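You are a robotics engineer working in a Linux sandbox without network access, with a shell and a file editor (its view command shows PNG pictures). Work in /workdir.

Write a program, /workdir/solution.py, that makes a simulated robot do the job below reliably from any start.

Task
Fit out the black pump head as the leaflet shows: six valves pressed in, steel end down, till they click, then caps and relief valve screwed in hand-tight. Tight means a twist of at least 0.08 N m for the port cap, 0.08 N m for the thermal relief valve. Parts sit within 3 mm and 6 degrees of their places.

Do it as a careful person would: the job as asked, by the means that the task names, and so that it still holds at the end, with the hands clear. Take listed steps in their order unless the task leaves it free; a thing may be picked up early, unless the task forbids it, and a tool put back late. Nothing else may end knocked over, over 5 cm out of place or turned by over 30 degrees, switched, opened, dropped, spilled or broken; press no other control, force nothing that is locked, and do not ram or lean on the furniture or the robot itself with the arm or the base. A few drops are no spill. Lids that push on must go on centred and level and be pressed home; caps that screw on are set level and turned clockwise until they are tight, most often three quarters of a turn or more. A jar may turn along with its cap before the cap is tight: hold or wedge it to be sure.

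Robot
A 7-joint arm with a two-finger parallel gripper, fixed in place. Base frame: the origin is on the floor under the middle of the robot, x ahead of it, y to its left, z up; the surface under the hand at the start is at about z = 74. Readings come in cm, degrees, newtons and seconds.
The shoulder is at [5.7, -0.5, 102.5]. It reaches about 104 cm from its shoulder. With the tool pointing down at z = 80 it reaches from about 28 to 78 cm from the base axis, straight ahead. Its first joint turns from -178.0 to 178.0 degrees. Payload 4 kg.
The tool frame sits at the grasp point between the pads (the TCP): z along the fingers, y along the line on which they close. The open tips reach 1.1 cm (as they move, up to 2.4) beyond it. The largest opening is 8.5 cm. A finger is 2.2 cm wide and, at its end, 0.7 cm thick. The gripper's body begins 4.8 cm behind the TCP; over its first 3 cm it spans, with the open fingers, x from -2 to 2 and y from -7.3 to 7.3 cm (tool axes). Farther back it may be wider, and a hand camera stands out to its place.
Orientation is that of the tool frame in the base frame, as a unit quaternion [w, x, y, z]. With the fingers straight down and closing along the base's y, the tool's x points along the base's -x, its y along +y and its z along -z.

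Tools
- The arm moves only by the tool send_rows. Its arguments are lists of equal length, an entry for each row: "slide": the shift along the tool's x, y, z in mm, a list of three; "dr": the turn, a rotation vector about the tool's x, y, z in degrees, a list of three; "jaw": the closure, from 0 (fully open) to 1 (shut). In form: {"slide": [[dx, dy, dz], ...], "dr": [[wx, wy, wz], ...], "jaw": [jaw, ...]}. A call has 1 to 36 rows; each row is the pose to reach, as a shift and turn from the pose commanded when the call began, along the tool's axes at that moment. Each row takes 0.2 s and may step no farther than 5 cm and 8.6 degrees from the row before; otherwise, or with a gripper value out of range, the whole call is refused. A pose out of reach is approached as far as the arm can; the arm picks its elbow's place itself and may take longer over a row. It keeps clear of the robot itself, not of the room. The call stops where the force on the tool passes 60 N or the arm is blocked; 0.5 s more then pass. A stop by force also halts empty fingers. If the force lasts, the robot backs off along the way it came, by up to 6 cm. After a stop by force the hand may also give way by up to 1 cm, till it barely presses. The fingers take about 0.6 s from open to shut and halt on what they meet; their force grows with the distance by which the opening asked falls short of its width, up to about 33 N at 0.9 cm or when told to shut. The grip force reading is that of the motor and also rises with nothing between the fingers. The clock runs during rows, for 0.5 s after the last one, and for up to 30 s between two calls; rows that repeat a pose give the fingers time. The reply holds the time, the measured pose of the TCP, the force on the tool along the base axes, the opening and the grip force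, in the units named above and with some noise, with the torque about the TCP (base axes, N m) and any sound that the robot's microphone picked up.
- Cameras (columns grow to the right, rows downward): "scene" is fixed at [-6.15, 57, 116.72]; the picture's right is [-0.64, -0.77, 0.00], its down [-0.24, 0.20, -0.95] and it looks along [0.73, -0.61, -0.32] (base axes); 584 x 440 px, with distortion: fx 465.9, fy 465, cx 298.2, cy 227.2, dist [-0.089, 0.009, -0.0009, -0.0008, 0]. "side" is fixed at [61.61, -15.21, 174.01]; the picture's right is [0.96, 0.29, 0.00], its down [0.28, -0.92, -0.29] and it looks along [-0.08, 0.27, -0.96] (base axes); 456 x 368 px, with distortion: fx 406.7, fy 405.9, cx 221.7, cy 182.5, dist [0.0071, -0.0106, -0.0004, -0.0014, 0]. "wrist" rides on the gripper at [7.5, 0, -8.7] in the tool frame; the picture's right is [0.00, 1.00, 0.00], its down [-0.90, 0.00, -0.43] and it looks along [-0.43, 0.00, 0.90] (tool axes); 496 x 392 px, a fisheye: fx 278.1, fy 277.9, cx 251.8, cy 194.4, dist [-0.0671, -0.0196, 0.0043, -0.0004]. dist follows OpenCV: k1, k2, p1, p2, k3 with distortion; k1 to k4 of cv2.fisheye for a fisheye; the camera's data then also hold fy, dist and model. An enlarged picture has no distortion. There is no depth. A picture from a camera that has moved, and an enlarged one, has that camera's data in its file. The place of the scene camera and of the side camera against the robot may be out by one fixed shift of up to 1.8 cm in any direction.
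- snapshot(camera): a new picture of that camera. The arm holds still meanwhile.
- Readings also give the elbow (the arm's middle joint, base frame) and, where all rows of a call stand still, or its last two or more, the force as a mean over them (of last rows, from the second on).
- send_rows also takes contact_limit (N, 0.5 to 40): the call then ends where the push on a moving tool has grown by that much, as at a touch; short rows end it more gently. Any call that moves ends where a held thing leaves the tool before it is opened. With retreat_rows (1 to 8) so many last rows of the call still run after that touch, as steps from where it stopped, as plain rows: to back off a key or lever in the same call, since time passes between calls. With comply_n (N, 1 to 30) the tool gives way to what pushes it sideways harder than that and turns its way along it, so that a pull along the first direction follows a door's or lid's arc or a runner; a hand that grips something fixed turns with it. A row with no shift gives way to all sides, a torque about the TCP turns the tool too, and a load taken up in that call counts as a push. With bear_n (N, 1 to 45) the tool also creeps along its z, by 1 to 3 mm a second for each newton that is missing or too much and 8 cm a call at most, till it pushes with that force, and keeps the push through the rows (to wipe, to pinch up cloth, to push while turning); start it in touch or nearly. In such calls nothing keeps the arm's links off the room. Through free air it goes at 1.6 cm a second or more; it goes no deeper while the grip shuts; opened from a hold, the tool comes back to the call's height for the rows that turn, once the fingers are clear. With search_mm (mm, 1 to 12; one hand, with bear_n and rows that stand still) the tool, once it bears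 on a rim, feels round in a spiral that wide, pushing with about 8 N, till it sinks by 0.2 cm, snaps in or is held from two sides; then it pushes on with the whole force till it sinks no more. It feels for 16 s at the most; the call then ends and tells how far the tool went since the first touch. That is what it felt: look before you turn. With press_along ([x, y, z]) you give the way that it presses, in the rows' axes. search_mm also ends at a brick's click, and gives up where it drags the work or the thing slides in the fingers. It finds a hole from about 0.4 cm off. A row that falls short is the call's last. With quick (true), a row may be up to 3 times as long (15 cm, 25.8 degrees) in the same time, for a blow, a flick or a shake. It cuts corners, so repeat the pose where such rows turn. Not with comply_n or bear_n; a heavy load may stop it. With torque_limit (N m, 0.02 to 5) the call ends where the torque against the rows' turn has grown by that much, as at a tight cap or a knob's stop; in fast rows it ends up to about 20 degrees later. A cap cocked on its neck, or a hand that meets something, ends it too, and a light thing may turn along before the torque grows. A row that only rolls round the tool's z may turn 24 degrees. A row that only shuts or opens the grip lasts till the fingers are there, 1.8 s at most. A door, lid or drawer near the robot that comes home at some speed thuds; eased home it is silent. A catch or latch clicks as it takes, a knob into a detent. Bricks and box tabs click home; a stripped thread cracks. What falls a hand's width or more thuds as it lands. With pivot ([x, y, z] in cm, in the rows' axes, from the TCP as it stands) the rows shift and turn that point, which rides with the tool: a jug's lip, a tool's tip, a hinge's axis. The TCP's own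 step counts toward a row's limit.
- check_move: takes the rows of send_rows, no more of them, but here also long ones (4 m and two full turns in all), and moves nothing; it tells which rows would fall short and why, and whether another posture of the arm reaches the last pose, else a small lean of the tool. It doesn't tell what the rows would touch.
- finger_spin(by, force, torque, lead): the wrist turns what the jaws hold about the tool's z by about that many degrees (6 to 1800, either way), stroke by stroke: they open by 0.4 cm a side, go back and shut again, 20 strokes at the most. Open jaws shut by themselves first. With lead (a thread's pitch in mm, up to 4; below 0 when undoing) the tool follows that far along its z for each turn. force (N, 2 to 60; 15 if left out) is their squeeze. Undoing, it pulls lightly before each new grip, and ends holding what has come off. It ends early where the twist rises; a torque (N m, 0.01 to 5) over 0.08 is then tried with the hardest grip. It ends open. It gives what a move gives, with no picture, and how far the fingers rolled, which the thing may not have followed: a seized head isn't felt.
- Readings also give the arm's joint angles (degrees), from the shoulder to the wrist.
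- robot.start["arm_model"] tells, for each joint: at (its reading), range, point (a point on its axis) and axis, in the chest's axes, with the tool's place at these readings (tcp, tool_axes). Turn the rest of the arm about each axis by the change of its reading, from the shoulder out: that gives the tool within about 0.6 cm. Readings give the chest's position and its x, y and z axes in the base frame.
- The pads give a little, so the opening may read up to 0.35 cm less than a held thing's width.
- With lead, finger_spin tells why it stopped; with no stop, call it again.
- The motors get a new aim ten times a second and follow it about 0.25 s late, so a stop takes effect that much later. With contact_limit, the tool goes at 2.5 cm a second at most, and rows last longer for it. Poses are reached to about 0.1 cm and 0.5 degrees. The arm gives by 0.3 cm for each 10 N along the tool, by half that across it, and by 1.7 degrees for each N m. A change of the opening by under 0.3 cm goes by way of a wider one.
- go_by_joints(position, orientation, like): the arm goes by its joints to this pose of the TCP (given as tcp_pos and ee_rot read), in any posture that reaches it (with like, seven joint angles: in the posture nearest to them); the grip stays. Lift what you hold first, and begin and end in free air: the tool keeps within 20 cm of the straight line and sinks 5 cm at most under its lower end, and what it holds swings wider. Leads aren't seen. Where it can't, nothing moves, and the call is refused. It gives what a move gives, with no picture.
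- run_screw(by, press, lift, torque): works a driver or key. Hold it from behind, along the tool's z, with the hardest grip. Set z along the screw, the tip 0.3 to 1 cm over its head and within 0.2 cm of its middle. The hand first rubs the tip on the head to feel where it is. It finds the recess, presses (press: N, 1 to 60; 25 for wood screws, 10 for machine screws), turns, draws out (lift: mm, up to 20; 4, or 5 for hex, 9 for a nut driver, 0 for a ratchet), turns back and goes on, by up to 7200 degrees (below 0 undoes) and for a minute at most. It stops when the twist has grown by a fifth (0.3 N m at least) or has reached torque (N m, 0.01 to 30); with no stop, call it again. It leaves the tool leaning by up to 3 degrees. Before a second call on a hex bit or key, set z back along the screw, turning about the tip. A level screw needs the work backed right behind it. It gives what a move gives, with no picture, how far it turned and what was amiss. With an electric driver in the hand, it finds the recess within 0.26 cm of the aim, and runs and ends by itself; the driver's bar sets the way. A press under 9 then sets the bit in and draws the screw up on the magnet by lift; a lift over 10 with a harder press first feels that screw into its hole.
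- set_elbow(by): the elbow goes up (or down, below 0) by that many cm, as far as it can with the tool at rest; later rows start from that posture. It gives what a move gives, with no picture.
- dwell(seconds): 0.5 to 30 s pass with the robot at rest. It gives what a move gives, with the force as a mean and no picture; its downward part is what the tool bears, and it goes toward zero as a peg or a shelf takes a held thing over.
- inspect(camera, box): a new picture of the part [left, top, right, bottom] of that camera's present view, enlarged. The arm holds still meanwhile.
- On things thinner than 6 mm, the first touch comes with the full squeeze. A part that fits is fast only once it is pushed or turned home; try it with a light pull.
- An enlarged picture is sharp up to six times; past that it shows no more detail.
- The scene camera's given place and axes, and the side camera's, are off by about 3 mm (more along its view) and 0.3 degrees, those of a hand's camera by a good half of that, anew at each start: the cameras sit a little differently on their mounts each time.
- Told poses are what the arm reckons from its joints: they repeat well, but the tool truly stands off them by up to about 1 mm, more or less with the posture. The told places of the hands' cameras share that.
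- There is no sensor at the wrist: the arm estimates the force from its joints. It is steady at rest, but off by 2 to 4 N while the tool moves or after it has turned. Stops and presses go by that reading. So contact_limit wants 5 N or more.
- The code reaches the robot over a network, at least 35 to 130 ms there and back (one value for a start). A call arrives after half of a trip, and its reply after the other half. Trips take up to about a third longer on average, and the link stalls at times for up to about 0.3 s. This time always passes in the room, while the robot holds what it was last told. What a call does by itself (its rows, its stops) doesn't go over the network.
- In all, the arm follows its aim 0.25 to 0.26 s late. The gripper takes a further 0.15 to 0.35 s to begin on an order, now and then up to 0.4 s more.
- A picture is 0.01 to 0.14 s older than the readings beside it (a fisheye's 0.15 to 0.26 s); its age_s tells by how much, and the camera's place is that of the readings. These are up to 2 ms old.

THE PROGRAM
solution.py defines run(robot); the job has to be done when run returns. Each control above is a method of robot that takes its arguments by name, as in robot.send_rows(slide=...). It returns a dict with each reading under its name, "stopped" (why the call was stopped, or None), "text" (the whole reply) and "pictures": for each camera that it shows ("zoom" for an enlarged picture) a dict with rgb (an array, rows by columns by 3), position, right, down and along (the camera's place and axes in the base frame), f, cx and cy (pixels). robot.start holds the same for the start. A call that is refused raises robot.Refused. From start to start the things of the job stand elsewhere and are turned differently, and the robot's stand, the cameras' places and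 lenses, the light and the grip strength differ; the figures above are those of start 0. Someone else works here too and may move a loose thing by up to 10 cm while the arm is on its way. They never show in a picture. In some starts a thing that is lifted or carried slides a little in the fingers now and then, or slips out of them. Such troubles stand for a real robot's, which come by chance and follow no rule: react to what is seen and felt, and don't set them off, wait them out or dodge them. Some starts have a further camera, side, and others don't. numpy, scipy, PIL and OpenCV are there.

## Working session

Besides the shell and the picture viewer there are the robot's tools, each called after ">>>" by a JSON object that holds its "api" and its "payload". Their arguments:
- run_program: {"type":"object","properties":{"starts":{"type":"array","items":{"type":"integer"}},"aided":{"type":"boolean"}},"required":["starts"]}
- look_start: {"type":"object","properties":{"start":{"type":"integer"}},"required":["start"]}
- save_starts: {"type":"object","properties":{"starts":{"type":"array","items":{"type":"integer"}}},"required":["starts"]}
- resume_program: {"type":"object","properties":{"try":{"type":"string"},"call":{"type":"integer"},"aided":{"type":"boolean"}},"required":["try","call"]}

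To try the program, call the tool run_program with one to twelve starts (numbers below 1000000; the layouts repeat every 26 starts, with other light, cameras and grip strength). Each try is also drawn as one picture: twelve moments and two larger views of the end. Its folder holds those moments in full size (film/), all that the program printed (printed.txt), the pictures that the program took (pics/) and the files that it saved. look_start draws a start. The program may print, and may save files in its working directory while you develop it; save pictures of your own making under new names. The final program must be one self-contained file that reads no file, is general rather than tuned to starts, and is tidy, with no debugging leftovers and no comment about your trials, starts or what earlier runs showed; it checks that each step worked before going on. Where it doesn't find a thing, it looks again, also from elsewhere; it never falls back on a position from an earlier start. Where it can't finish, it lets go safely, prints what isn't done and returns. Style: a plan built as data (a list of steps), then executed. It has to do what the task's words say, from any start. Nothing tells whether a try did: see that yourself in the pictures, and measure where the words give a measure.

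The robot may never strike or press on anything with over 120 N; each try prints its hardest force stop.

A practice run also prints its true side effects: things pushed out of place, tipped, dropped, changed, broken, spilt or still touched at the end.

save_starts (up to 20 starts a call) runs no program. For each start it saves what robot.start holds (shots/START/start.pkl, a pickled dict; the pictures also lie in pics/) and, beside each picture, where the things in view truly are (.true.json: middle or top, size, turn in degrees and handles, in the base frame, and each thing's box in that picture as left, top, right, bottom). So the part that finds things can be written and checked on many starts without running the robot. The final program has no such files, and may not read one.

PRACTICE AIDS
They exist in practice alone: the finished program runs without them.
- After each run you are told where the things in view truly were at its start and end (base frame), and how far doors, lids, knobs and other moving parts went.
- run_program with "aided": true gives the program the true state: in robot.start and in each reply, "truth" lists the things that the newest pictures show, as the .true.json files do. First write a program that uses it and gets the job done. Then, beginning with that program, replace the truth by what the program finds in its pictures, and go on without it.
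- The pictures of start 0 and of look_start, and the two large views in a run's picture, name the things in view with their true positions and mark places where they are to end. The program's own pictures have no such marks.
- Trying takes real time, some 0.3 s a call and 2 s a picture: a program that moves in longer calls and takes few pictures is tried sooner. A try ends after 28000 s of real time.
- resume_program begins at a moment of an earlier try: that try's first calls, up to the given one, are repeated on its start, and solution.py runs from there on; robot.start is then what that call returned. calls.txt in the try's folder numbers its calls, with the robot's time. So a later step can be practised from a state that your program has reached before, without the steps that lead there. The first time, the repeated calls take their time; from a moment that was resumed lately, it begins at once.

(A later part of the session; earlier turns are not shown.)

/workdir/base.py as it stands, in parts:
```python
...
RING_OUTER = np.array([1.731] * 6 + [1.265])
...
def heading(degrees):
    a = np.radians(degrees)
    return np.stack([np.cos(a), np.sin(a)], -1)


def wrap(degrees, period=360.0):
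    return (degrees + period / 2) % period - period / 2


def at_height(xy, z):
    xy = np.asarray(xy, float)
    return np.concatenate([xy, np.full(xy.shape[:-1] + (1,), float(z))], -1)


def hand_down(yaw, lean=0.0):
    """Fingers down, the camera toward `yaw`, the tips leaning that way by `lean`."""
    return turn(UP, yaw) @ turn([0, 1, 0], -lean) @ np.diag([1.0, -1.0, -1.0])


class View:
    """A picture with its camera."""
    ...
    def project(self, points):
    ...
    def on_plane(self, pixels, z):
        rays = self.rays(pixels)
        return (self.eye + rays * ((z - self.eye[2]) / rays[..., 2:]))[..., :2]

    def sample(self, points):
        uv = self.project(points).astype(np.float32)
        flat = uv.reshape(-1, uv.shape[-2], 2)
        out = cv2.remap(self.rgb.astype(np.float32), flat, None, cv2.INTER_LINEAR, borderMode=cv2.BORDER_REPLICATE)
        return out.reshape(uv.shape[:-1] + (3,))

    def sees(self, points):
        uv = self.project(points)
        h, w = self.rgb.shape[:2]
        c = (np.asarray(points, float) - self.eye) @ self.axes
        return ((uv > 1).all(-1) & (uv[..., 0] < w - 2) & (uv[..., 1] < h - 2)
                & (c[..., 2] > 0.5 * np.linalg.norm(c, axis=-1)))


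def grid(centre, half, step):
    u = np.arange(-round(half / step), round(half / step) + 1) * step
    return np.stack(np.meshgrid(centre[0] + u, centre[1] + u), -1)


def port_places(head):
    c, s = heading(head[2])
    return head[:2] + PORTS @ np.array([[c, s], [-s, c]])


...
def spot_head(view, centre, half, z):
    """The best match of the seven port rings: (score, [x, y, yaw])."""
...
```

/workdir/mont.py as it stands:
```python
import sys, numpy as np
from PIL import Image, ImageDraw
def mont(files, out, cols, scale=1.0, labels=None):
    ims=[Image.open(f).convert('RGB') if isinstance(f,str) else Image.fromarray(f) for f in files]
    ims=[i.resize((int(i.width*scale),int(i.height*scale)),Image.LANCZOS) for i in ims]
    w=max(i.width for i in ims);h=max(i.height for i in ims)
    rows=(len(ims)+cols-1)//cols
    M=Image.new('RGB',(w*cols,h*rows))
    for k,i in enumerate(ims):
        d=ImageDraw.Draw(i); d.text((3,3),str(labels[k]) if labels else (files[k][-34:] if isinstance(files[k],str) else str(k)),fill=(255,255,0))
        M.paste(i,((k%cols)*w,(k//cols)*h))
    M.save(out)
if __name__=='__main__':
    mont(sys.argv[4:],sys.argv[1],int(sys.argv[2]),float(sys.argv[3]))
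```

View /workdir/v/a.png

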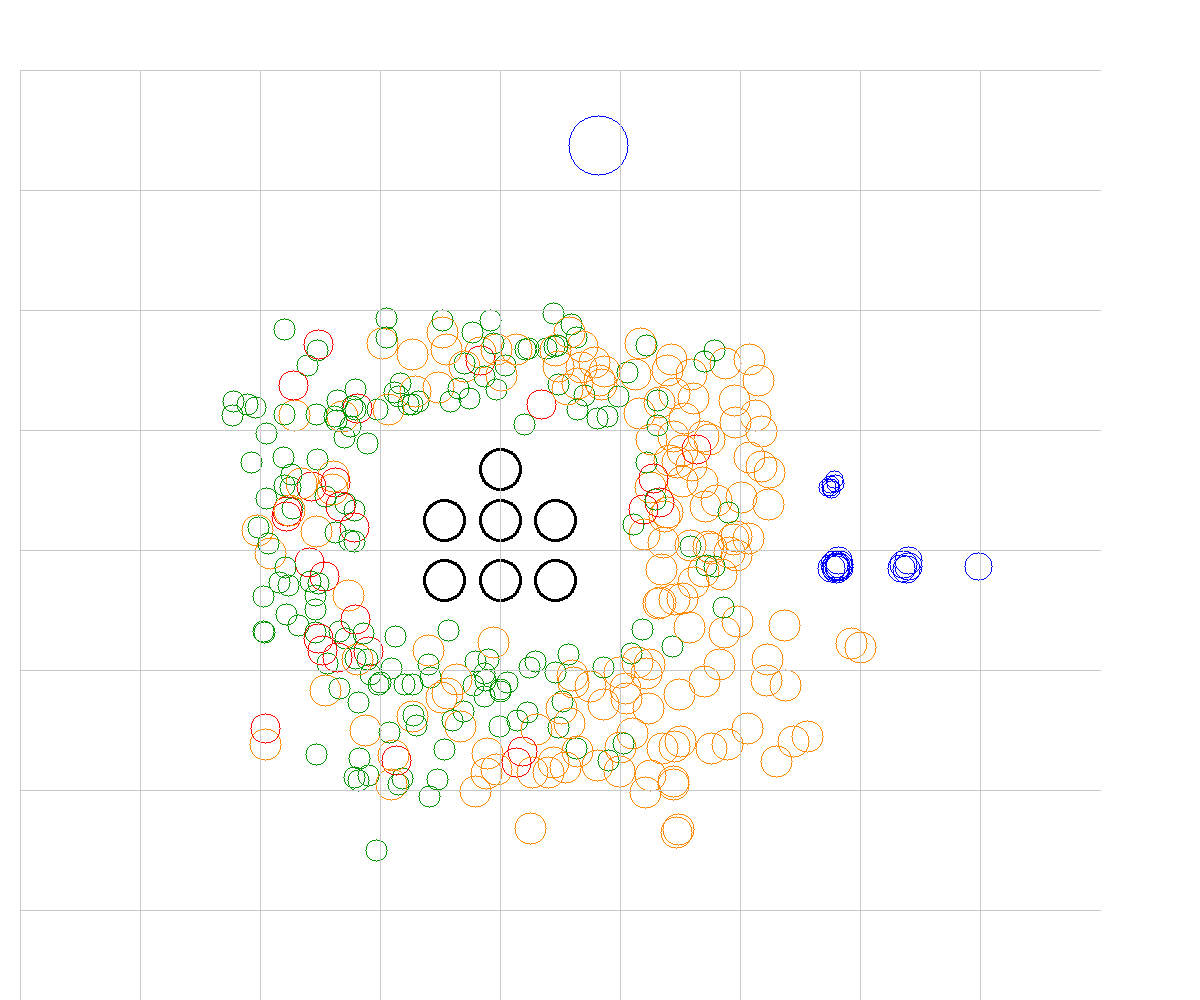

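```bash
cd /workdir; cat > arm.py <<'E'


def circle_edges(view, centre, z, radius, reach, sign, count=72):
    """Pixels of the strongest radial step near a level circle, with their contrast."""
    radii = radius + np.linspace(-reach, reach, 41)
    points = at_height(centre + radii[:, None, None] * heading(np.arange(count) * 360 / count), z)
    light = np.log(view.sample(points).mean(-1) + 10)
    slope = sign * gaussian_filter1d(light, 0.025 / (radii[1] - radii[0]), axis=0, order=1, mode='nearest')
    best, each = slope.argmax(0), np.arange(count)
    good = (best > 0) & (best < 40) & view.sees(points[20])
    return view.project(points[best, each])[good]


def fit_head(pictures, head, z, mount, free_mount):
    """Fit the port rings in enlarged pictures: the head's pose, its rim height and the camera's mount."""
    x = np.r_[head, z, mount]
    spread = np.array([0.2, 0.2, 0.2, 0.003, 0.003, 0.003]) * (1.0 if free_mount else 0.01)
    for reach in (0.3, 0.2, 0.15):
        edges = [[circle_edges(View(p, x[4:]), c, x[3], r, reach, -1)
                  for c, r in zip(port_places(x[:3]), RING_OUTER)] for p in pictures]

        def misfit(x):
            out = []
            for picture, rings in zip(pictures, edges):
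                view = View(picture, x[4:])
                for pixels, c, r in zip(rings, port_places(x[:3]), RING_OUTER):
                    out.append(np.linalg.norm(view.on_plane(pixels, x[3]) - c, axis=1) - r)
            return np.concatenate(out)

        x = least_squares(lambda x: np.r_[misfit(x) / 0.03, 3 * (x[4:] - mount) / spread, (x[3] - z) / 0.1],
                          x, loss='soft_l1', x_scale=[1, 1, 10, 1, 1, 1, 1, .02, .02, .02]).x
    return x[:3], x[3], x[4:], np.sum(np.abs(misfit(x)) < 0.05) / (72 * 7 * len(pictures))


class Arm:
    """Moves by poses (position, yaw, lean) and takes pictures with the hand's camera."""

    def __init__(self, robot):
        self.robot = robot
        self.mount = np.zeros(6)
        self.jaw = 1 - robot.start['gripper_width'] / 8.5
        self.jaw = float(np.clip(self.jaw, 0, 1))
        self.axis = np.array(robot.start['arm_model']['point'][0][:2])
        self.note(robot.start)
        self.sync()
        self.lens = robot.start['pictures']['wrist']
        start = View(self.lens)
        self.eye_in_hand = self.rot.T @ (start.eye - self.pos)
        self.axes_in_hand = self.rot.T @ start.axes

    def note(self, reply):
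        self.reply = reply
        self.at = np.array(reply['tcp_pos'])
        self.turned = Rotation.from_quat(np.roll(reply['ee_rot'], -1)).as_matrix()
        self.width = reply['gripper_width']
        return reply

    def sync(self):
        """Take the measured pose as the commanded one."""
        self.pos, self.rot = self.at.copy(), self.turned.copy()
        q = self.reply['joint angles']
        rough = q[0] - q[2] * np.cos(np.radians(q[1])) - q[4] * np.cos(np.radians(q[1] + q[3])) + q[6]
        self.yaw = rough + wrap(np.degrees(np.arctan2(self.rot[0, 1], -self.rot[1, 1])) - rough)
        self.lean = np.degrees(np.arctan2(self.rot[:2, 2] @ heading(self.yaw), -self.rot[2, 2]))

    def bearing(self, xy):
        return np.degrees(np.arctan2(xy[1] - self.axis[1], xy[0] - self.axis[0]))

    def reset(self, pos, yaw, lean=0.0):
        """Go by the joints into the elbow-up posture."""
        rot, bearing = hand_down(yaw, lean), self.bearing(pos)
        self.note(self.robot.go_by_joints(
            position=[float(v) for v in pos],
            orientation=np.roll(Rotation.from_matrix(rot).as_quat(), 1).tolist(),
            like=[float(v) for v in (bearing, 40, 0, 70, 0, 70, yaw - bearing)]))
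        self.pos, self.rot, self.yaw, self.lean = np.array(pos, float), rot, yaw, lean
        if self.reply['stopped']:
            self.sync()

    def follow(self, path, width=None, step=4.0, rest=0, **options):
        """Run through poses in straight legs; True unless the move was stopped."""
        if width is not None:
            self.jaw = float(np.clip(1 - width / 8.5, 0, 1))
        poses, last = [], np.r_[self.pos, self.yaw, self.lean]
        for pose in path:
            pose = np.r_[pose]
            n = int(max(1, np.ceil(np.linalg.norm(pose[:3] - last[:3]) / step),
                        np.ceil(np.linalg.norm(pose[3:] - last[3:]) / 7.5)))
            poses += list(np.linspace(last, pose, n + 1)[1:])
            last = pose
        poses += [last] * rest
        for part in np.array_split(poses, -(-len(poses) // 23)):
            turns = [self.rot.T @ hand_down(*p[3:]) for p in part]
            self.note(self.robot.send_rows(
                slide=(10 * (part[:, :3] - self.pos) @ self.rot).tolist(),
                dr=Rotation.from_matrix(turns).as_rotvec(degrees=True).tolist(),
                jaw=[self.jaw] * len(part), **options))
            self.pos, (self.yaw, self.lean) = part[-1, :3], part[-1, 3:]
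            self.rot = hand_down(self.yaw, self.lean)
            if self.reply['stopped']:
                self.sync()
                return False
        return True

    def move(self, pos=None, yaw=None, lean=None, **options):
        return self.follow([(*(self.pos if pos is None else pos), self.yaw if yaw is None else yaw,
                             self.lean if lean is None else lean)], **options)

    def snapshot(self):
        return View(self.robot.snapshot(camera='wrist')['pictures']['wrist'], self.mount)

    def zoom(self, centre, half):
        """An enlarged picture of the ball of radius `half` about `centre`."""
        axes = self.turned @ self.axes_in_hand
        now = View(dict(self.lens, position=self.at + self.turned @ self.eye_in_hand,
                        right=axes[:, 0], down=axes[:, 1], along=axes[:, 2]))
        middle = now.project(centre)
        size = max(32.0, self.lens['f'] * np.arctan(half / np.linalg.norm(centre - now.eye)))
        limit = np.array(now.rgb.shape[1::-1]) - 1
        middle = np.clip(middle, size, limit - size)
        box = np.r_[np.maximum(middle - size, 0), np.minimum(middle + size, limit)]
        return View(self.robot.inspect(camera='wrist', box=[int(v) for v in box])['pictures']['zoom'], self.mount)
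E
cat > dev.py <<'E'


import pickle, time
class Spy:
    """Logs every call."""
    def __init__(s, robot):
        s._r = robot; s.start = robot.start; s.Refused = robot.Refused; s.truth = robot.start.get('truth'); s.n = 0; s.pics = []; s.last = robot.start; s.tag = ''
    def __getattr__(s, name):
        f = getattr(s._r, name)
        def call(**k):
            r = f(**k); s.n += 1
            if r.get('truth') is not None and r.get('pictures'): s.truth = r['truth']
            if 'tcp_pos' in r:
                s.last = r
                extra = [l for l in r['text'].split('\n') if not l.startswith(('t:', 'tcp_pos', 'ee_rot', 'force:', 'wrist_t', 'gripper_w', 'grip_f', 'elbow', 'chest', 'joint', 'mean force', 'stopped'))]
                o = {a: b for a, b in k.items() if a not in ('slide', 'dr', 'jaw', 'position', 'orientation', 'like')}
                print(f"  #{s.n} {name}{o or ''} t={r['t']} p={r['tcp_pos']} F={r['force']} w={r['gripper_width']} g={r['grip_force']} q={[round(x) for x in r['joint angles']]}", r['stopped'] or '', extra or '')
            for c, p in (r.get('pictures') or {}).items():
                s.pics.append(dict(n=s.n, tag=s.tag, cam=k.get('camera'), pic=p, truth=r.get('truth'), tcp=s.last['tcp_pos'], rot=s.last['ee_rot'], width=s.last['gripper_width']))
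            return r
        return call
    def save(s):
        pickle.dump(s.pics, open('pics.pkl', 'wb'))
E
cat > e5.py <<'E'
def run(robot):
    robot=Spy(robot)
    a=Arm(robot)
    v=View(robot.start['pictures']['wrist'])
    sc,h=spot_head(v,v.eye[:2]+[8,0],45,79.6);print(sc,h)
    b=a.bearing(h)
    a.reset([*(h[:2]-4*heading(b)),105],b)
    cam=robot.start['pictures']['scene'];p=np.array([*h[:2],92.])
    d=p-cam['position'];yw=np.degrees(np.arctan2(d[1],d[0]))
    def shot(half,dz):
        c=(p+[0,0,dz]-cam['position']);x=cam['cx']+cam['f']*(c@cam['right'])/(c@cam['along']);y=cam['cy']+cam['f']*(c@cam['down'])/(c@cam['along'])
        robot.inspect(camera='scene',box=[int(x-half*1.3),int(max(0,y-half)),int(x+half*1.3),int(y+half)])
    for w in (3.2,4.4):
        a.move(p,yw,width=w,rest=2);shot(45,2)
    shot(100,10)
    a.move(p,yw+90,rest=2);shot(45,2);shot(100,10)
    pics=[]
    for y in (b+70,b-20,b-110):
        a.move([*(h[:2]-4*heading(y)),88],y,width=8.5,rest=2)
        pics.append(a.zoom(at_height(h[:2],79.6),10).picture)
    t=time.time()
    print(fit_head(pics,h,79.6,np.zeros(6),True),time.time()-t)
    robot.save()
E
cat > mk.sh <<'E'
#!/bin/bash
cat base.py arm.py dev.py "$@" > solution.py
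E
./mk.sh e5.py
```

```text
(no output)
```

>>> {"api": "run_program", "payload": {"starts": [1,2,3,4], "aided": true}}

```text
start 1: the program ran to its end; ended at 27 s after 15 calls; force stops 0; side effects: none; picture: runs/007_start1/film.png
truly, at the start (base frame, cm): check valve middle [75.1, 34.2, 75.2], turned -138.0 degrees; check valve middle [39.0, 26.7, 75.2], turned -15.0 degrees; check valve middle [42.7, 20.2, 75.2], turned 80.0 degrees; check valve middle [65.1, 41.9, 75.2], turned 0.0 degrees; check valve middle [47.6, 32.6, 75.2], turned 89.0 degrees; check valve middle [62.8, 45.9, 75.2], turned -146.0 degrees; port cap middle [58.5, 4.1, 75.1], turned 55.0 degrees; port cap middle [46.9, 23.3, 75.1], turned 113.0 degrees; port cap middle [57.7, 48.0, 75.1], turned -51.0 degrees; port cap middle [61.7, 13.7, 75.1], turned 104.0 degrees; port cap middle [73.5, 13.4, 75.1], turned 141.0 degrees; port cap middle [54.6, 11.5, 75.1], turned -84.0 degrees; thermal relief valve middle [49.9, 38.4, 76.1], turned 79.0 degrees
truly, at the end (base frame, cm): check valve middle [75.1, 34.2, 75.2], turned -138.0 degrees; check valve middle [39.0, 26.7, 75.2], turned -15.0 degrees; check valve middle [42.7, 20.2, 75.2], turned 80.0 degrees; check valve middle [65.1, 41.9, 75.2], turned 0.0 degrees; check valve middle [47.6, 32.6, 75.2], turned 89.0 degrees; check valve middle [62.8, 45.9, 75.2], turned -146.0 degrees; port cap middle [58.5, 4.1, 75.1], turned 55.0 degrees; port cap middle [46.9, 23.3, 75.1], turned 113.0 degrees; port cap middle [57.7, 48.0, 75.1], turned -51.0 degrees; port cap middle [61.7, 13.7, 75.1], turned 104.0 degrees; port cap middle [73.5, 13.4, 75.1], turned 141.0 degrees; port cap middle [54.6, 11.5, 75.1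], turned -84.0 degrees; thermal relief valve middle [49.9, 38.4, 76.1], turned 79.0 degrees; valve leaflet middle [88.4, 51.1, 87.3], turned -33.0 degrees; ceramic plunger middle [85.5, 12.4, 75.5], turned 140.0 degrees; oil seal middle [81.0, 7.4, 74.4], turned 140.0 degrees
0.7388305068016052 [ 61.9   27.93 315.  ]
  #1 go_by_joints t=10.7 p=[58.31, 26.12, 104.97] F=[0.1, -2.3, 4.9] w=8.51 g=0.1 q=[27, 40, 2, 48, -1, 92, 1]  
  #2 send_rows t=12.7 p=[61.93, 27.96, 91.99] F=[-2.9, -4.0, 3.4] w=3.25 g=0.1 q=[30, 49, 8, 54, -6, 77, -28]  
  #4 send_rows t=14.4 p=[61.92, 27.95, 91.99] F=[-2.6, -3.3, 3.3] w=4.45 g=0.0 q=[30, 49, 8, 54, -6, 77, -28]  
  #7 send_rows t=18.1 p=[61.87, 27.87, 92.04] F=[-0.8, -3.7, 3.4] w=4.45 g=0.0 q=[22, 50, -12, 54, 9, 77, 53]  
  #10 send_rows t=19.7 p=[62.34, 23.97, 88.02] F=[0.4, -3.9, 1.7] w=8.51 g=0.1 q=[17, 50, -14, 61, 12, 70, 66]  
  #12 send_rows t=23.2 p=[57.92, 27.47, 88.04] F=[-0.5, -3.1, 4.6] w=8.51 g=0.1 q=[31, 46, 6, 69, -5, 66, -18]  
  #14 send_rows t=26.7 p=[61.49, 31.91, 87.97] F=[-0.5, -3.3, 4.5] w=8.51 g=0.0 q=[40, 54, 26, 53, -22, 76, -102]  
(array([ 62.03928629,  28.07691321, 315.07389395]), np.float64(79.64070163341819), array([-0.01490634, -0.07833831, -0.00889805,  0.00035581,  0.00201991,
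        0.00050775]), np.float64(1.0)) 0.11449337005615234

start 2: the program ran to its end; ended at 35 s after 17 calls; force stops 0; side effects: none; picture: runs/007_start2/film.png
truly, at the start (base frame, cm): check valve middle [30.7, 40.9, 75.2], turned 61.0 degrees; check valve middle [36.6, 52.4, 75.2], turned 119.0 degrees; check valve middle [56.9, 29.8, 75.2], turned 78.0 degrees; check valve middle [29.6, 32.4, 75.2], turned -129.0 degrees; check valve middle [46.6, 62.2, 75.2], turned -161.0 degrees; check valve middle [42.0, 50.7, 75.2], turned 155.0 degrees; port cap middle [43.7, 19.2, 75.1], turned 11.0 degrees; port cap middle [58.9, 56.3, 75.1], turned 169.0 degrees; port cap middle [58.5, 22.1, 75.1], turned -57.0 degrees; port cap middle [45.9, 54.1, 75.1], turned -150.0 degrees; port cap middle [53.4, 49.9, 75.1], turned -74.0 degrees; port cap middle [67.6, 36.5, 75.1], turned -23.0 degrees; thermal relief valve middle [52.0, 19.3, 76.1], turned -54.0 degrees
truly, at the end (base frame, cm): check valve middle [30.7, 40.9, 75.2], turned 61.0 degrees; check valve middle [36.6, 52.4, 75.2], turned 119.0 degrees; check valve middle [56.9, 29.8, 75.2], turned 78.0 degrees; check valve middle [29.6, 32.4, 75.2], turned -129.0 degrees; check valve middle [46.6, 62.2, 75.2], turned -161.0 degrees; check valve middle [42.0, 50.7, 75.2], turned 155.0 degrees; port cap middle [43.7, 19.2, 75.1], turned 11.0 degrees; port cap middle [58.9, 56.3, 75.1], turned 169.0 degrees; port cap middle [58.5, 22.1, 75.1], turned -57.0 degrees; port cap middle [45.9, 54.1, 75.1], turned -150.0 degrees; port cap middle [53.4, 49.9, 75.1], turned -74.0 degrees; port cap middle [67.6, 36.5, 75.1], turned -23.0 degrees; thermal relief valve middle [52.0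, 19.3, 76.1], turned -54.0 degrees; valve leaflet middle [24.6, 62.2, 87.3], turned 50.0 degrees; ceramic plunger middle [61.9, 60.8, 75.5], turned -130.0 degrees; oil seal middle [66.9, 56.3, 74.4], turned -130.0 degrees
0.5349820256233215 [45.71 37.8  45.  ]
  #1 go_by_joints t=10.7 p=[42.86, 35.02, 105.0] F=[-0.1, -5.6, 2.2] w=8.53 g=0.1 q=[43, 28, 0, 69, 0, 83, 0]  
  #2 send_rows t=14.2 p=[44.36, 36.6, 97.72] F=[-1.8, -4.8, 2.2] w=3.17 g=0.0 q=[56, 34, 21, 74, -12, 74, -92]  
  #3 send_rows t=17.3 p=[45.68, 37.79, 92.01] F=[-0.2, -2.3, 2.6] w=3.17 g=0.1 q=[64, 42, 39, 76, -26, 71, -163]  
  #5 send_rows t=18.9 p=[45.68, 37.79, 92.01] F=[0.2, -2.9, 1.8] w=4.45 g=0.1 q=[64, 42, 39, 76, -26, 71, -163]  
  #8 send_rows t=22.4 p=[45.72, 37.78, 92.01] F=[-0.8, -5.4, 1.3] w=4.45 g=0.0 q=[53, 39, 16, 76, -11, 67, -84]  
  #11 send_rows t=25.7 p=[46.59, 35.77, 89.82] F=[-1.0, -6.2, 2.4] w=8.53 g=0.1 q=[39, 39, -5, 79, 4, 62, -4]  
  #12 send_rows t=28.6 p=[47.33, 34.16, 87.96] F=[-0.8, -2.4, 1.2] w=8.53 g=0.1 q=[26, 42, -24, 81, 18, 61, 60]  
  #14 send_rows t=32.0 p=[42.04, 36.22, 88.03] F=[-0.9, -6.3, 2.5] w=8.53 g=0.0 q=[44, 36, -1, 87, 1, 56, -22]  
  #16 send_rows t=35.4 p=[44.19, 41.44, 87.96] F=[0.0, -6.4, 0.7] w=8.53 g=0.0 q=[59, 44, 22, 76, -17, 64, -102]  
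(array([45.81205994, 37.71180929, 45.3666041 ]), np.float64(79.53362786717994), array([-0.01144361, -0.21238492, -0.10943976, -0.00988605,  0.00185475,
        0.0005373 ]), np.float64(0.3148148148148148)) 0.11477255821228027

start 3: the program ran to its end; ended at 31 s after 15 calls; force stops 0; side effects: none; picture: runs/007_start3/film.png
truly, at the start (base frame, cm): check valve middle [51.0, -1.5, 75.2], turned -155.0 degrees; check valve middle [40.5, -16.1, 75.2], turned -1.0 degrees; check valve middle [41.2, -7.3, 75.2], turned 162.0 degrees; check valve middle [65.6, -7.1, 75.2], turned 12.0 degrees; check valve middle [65.2, -1.2, 75.2], turned -45.0 degrees; check valve middle [44.8, -18.2, 75.2], turned 164.0 degrees; port cap middle [42.4, -29.6, 75.1], turned -27.0 degrees; port cap middle [67.0, -33.7, 75.1], turned 132.0 degrees; port cap middle [70.2, -11.8, 75.1], turned 28.0 degrees; port cap middle [49.5, -32.3, 75.1], turned -22.0 degrees; port cap middle [47.6, -42.8, 75.1], turned -106.0 degrees; port cap middle [67.7, -27.6, 75.1], turned 0.0 degrees; thermal relief valve middle [56.7, -1.3, 76.1], turned -54.0 degrees
truly, at the end (base frame, cm): check valve middle [51.0, -1.5, 75.2], turned -155.0 degrees; check valve middle [40.5, -16.1, 75.2], turned -1.0 degrees; check valve middle [41.2, -7.3, 75.2], turned 162.0 degrees; check valve middle [65.6, -7.1, 75.2], turned 12.0 degrees; check valve middle [65.2, -1.2, 75.2], turned -45.0 degrees; check valve middle [44.8, -18.2, 75.2], turned 164.0 degrees; port cap middle [42.4, -29.6, 75.1], turned -27.0 degrees; port cap middle [67.0, -33.7, 75.1], turned 132.0 degrees; port cap middle [70.2, -11.8, 75.1], turned 28.0 degrees; port cap middle [49.5, -32.3, 75.1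], turned -22.0 degrees; port cap middle [47.6, -42.8, 75.1], turned -106.0 degrees; port cap middle [67.7, -27.6, 75.1], turned 0.0 degrees; thermal relief valve middle [56.7, -1.3, 76.1], turned -54.0 degrees; valve leaflet middle [85.4, -24.4, 87.3], turned -85.0 degrees; ceramic plunger middle [59.2, -46.7, 75.5], turned 95.0 degrees; oil seal middle [52.5, -47.1, 74.4], turned 95.0 degrees
0.7247554659843445 [ 53.93 -19.12 270.  ]
  #1 go_by_joints t=10.7 p=[50.18, -17.62, 105.04] F=[2.8, 0.8, 0.6] w=8.53 g=0.2 q=[-29, 24, -11, 76, 4, 80, -4]  
  #2 send_rows t=14.5 p=[53.94, -19.12, 91.98] F=[2.1, 1.1, 0.9] w=3.24 g=0.1 q=[-41, 39, -34, 82, 22, 66, 88]  
  #4 send_rows t=16.1 p=[53.94, -19.12, 91.98] F=[2.2, 1.2, 1.0] w=4.43 g=0.0 q=[-41, 39, -34, 82, 22, 66, 88]  
  #7 send_rows t=19.7 p=[53.91, -19.12, 92.03] F=[0.6, -0.6, 0.2] w=4.43 g=0.0 q=[-51, 46, -56, 82, 39, 72, 166]  
  #10 send_rows t=24.2 p=[51.27, -22.12, 87.98] F=[3.5, 1.9, 1.2] w=8.48 g=0.1 q=[-41, 38, -24, 88, 17, 58, 60]  
  #12 send_rows t=27.6 p=[50.94, -16.45, 87.95] F=[2.8, 0.5, 0.1] w=8.48 g=0.1 q=[-21, 33, -1, 94, 1, 53, -22]  
  #14 send_rows t=31.0 p=[56.57, -16.13, 87.97] F=[1.8, 0.7, 0.1] w=8.48 g=0.1 q=[-4, 40, 23, 84, -17, 60, -100]  
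(array([ 53.79176756, -19.11798789, 270.06555649]), np.float64(79.80148563327924), array([-8.35497069e-02, -1.14401037e-01,  1.16569353e-01,  1.52044791e-03,
       -9.54581604e-05, -1.61459632e-04]), np.float64(1.0)) 0.14776158332824707

start 4: the program ran to its end; ended at 29 s after 15 calls; force stops 0; side effects: none; picture: runs/007_start4/film.png
truly, at the start (base frame, cm): check valve middle [47.8, 14.6, 75.2], turned -85.0 degrees; check valve middle [75.2, 33.0, 75.2], turned -45.0 degrees; check valve middle [61.3, 40.5, 75.2], turned 80.0 degrees; check valve middle [52.0, 35.9, 75.2], turned 133.0 degrees; check valve middle [72.3, 29.1, 75.2], turned -29.0 degrees; check valve middle [78.9, 28.4, 75.2], turned 29.0 degrees; port cap middle [52.5, 2.1, 75.1], turned -12.0 degrees; port cap middle [71.8, 10.7, 75.1], turned 18.0 degrees; port cap middle [46.7, 19.6, 75.1], turned 136.0 degrees; port cap middle [55.2, 9.8, 75.1], turned 5.0 degrees; port cap middle [46.6, 31.2, 75.1], turned -103.0 degrees; port cap middle [73.5, 20.3, 75.1], turned 43.0 degrees; thermal relief valve middle [68.2, 37.3, 76.1], turned 116.0 degrees
truly, at the end (base frame, cm): check valve middle [47.8, 14.6, 75.2], turned -85.0 degrees; check valve middle [75.2, 33.0, 75.2], turned -45.0 degrees; check valve middle [61.3, 40.5, 75.2], turned 80.0 degrees; check valve middle [52.0, 35.9, 75.2], turned 133.0 degrees; check valve middle [72.3, 29.1, 75.2], turned -29.0 degrees; check valve middle [78.9, 28.4, 75.2], turned 29.0 degrees; port cap middle [52.5, 2.1, 75.1], turned -12.0 degrees; port cap middle [71.8, 10.7, 75.1], turned 18.0 degrees; port cap middle [46.7, 19.6, 75.1], turned 136.0 degrees; port cap middle [55.2, 9.8, 75.1], turned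 5.0 degrees; port cap middle [46.6, 31.2, 75.1], turned -103.0 degrees; port cap middle [73.5, 20.3, 75.1], turned 43.0 degrees; thermal relief valve middle [68.2, 37.3, 76.1], turned 116.0 degrees; valve leaflet middle [83.9, 46.0, 87.3], turned -53.0 degrees; ceramic plunger middle [82.0, 8.8, 75.5], turned 140.0 degrees; oil seal middle [77.5, 3.8, 74.4], turned 140.0 degrees
0.5079380869865417 [ 58.22  24.98 315.  ]
  #1 go_by_joints t=11.8 p=[54.62, 23.27, 104.98] F=[-3.8, -1.7, 6.4] w=8.51 g=0.0 q=[24, 33, -2, 61, 1, 87, -1]  
  #2 send_rows t=14.0 p=[58.24, 24.9, 92.0] F=[-2.4, -0.6, 5.5] w=3.26 g=0.0 q=[30, 42, 9, 68, -6, 70, -39]  
  #4 send_rows t=15.7 p=[58.28, 24.99, 92.01] F=[-4.0, -0.7, 6.6] w=4.44 g=0.1 q=[30, 42, 9, 68, -6, 70, -39]  
  #7 send_rows t=19.4 p=[58.26, 24.96, 92.0] F=[-2.8, -1.4, 4.3] w=4.44 g=0.0 q=[19, 43, -13, 67, 9, 71, 41]  
  #10 send_rows t=21.4 p=[58.57, 21.0, 87.99] F=[-2.9, -0.4, 5.0] w=8.51 g=0.1 q=[12, 45, -18, 74, 14, 64, 64]  
  #12 send_rows t=25.0 p=[54.21, 24.59, 87.93] F=[-2.1, -2.1, 6.7] w=8.51 g=0.1 q=[29, 40, 4, 80, -3, 60, -19]  
  #14 send_rows t=28.5 p=[57.85, 28.95, 88.01] F=[-3.2, -1.3, 4.5] w=8.51 g=0.1 q=[42, 48, 26, 67, -20, 69, -100]  
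(array([ 58.2333991 ,  24.79922592, 314.92325416]), np.float64(79.7282439349063), array([0.08993896, 0.44635974, 0.12137134, 0.0165667 , 0.00192846,
       0.00051295]), np.float64(0.4662698412698413)) 0.1486198902130127
```

```bash
cd /workdir; ls -l --time-style=full-iso runs
```

```text
total 32
drwxr-xr-x 4 agent agent 4096 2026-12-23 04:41:10.867271376 +0000 003_start0
drwxr-xr-x 4 agent agent 4096 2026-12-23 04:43:26.955277882 +0000 004_start0
drwxr-xr-x 4 agent agent 4096 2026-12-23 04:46:14.815285907 +0000 005_start0
drwxr-xr-x 4 agent agent 4096 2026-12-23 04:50:31.671298186 +0000 006_start0
drwxr-xr-x 4 agent agent 4096 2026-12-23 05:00:00.439325377 +0000 007_start1
drwxr-xr-x 4 agent agent 4096 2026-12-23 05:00:04.491325571 +0000 007_start2
drwxr-xr-x 4 agent agent 4096 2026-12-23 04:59:59.323325324 +0000 007_start3
drwxr-xr-x 4 agent agent 4096 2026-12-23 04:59:59.539325334 +0000 007_start4
```

```bash
cd /workdir; cat base.py arm.py > L.py; cat > t2.py <<'E'
from L import *
import pickle
from mont import mont
heads=pickle.load(open('heads.pkl','rb'))
ims=[]
for i in (1,2,4):
    P=pickle.load(open(f'runs/007_start{i}/pics.pkl','rb'))
    for e in P[-3:]:
        v=View(e['pic']);h=heads[i]
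        im=v.sample(at_height(grid(h[:2],9,0.03),79.6)).astype(np.uint8)
        for c,r in zip(port_places(h),RING_OUTER): cv2.circle(im,tuple(np.round((c-h[:2])/0.03+300).astype(int).tolist()),int(r/0.03),(255,0,0),1)
        ims.append(im)
mont(ims,'v/a.png',3)
P=pickle.load(open(f'runs/007_start1/pics.pkl','rb'))
ims=[]
for e in P[:5]:
    v=View(e['pic']);R=Rotation.from_quat(np.roll(e['rot'],-1)).as_matrix()
    ax=1 if len(ims)<3 else 0
    g=grid((0,-7),12,0.04);pts=np.array(e['tcp'])+g[...,:1]*R[:,ax]+g[...,1:]*R[:,2]
    im=(255*(v.sample(pts)/255)**0.6).astype(np.uint8);im[~v.sees(pts)]=0
    for k in range(-12,13,2):
        im[::4,300+k*25-(k==12)]=(255,0,0) if k else (0,255,0)
    for k in range(-18,6,2):
        im[475+k*25,::4]=(255,0,0) if k else (0,255,0)
    ims.append(im)
mont(ims,'v/b.png',3)
E
python3 t2.py
```

```text
(no output)
```

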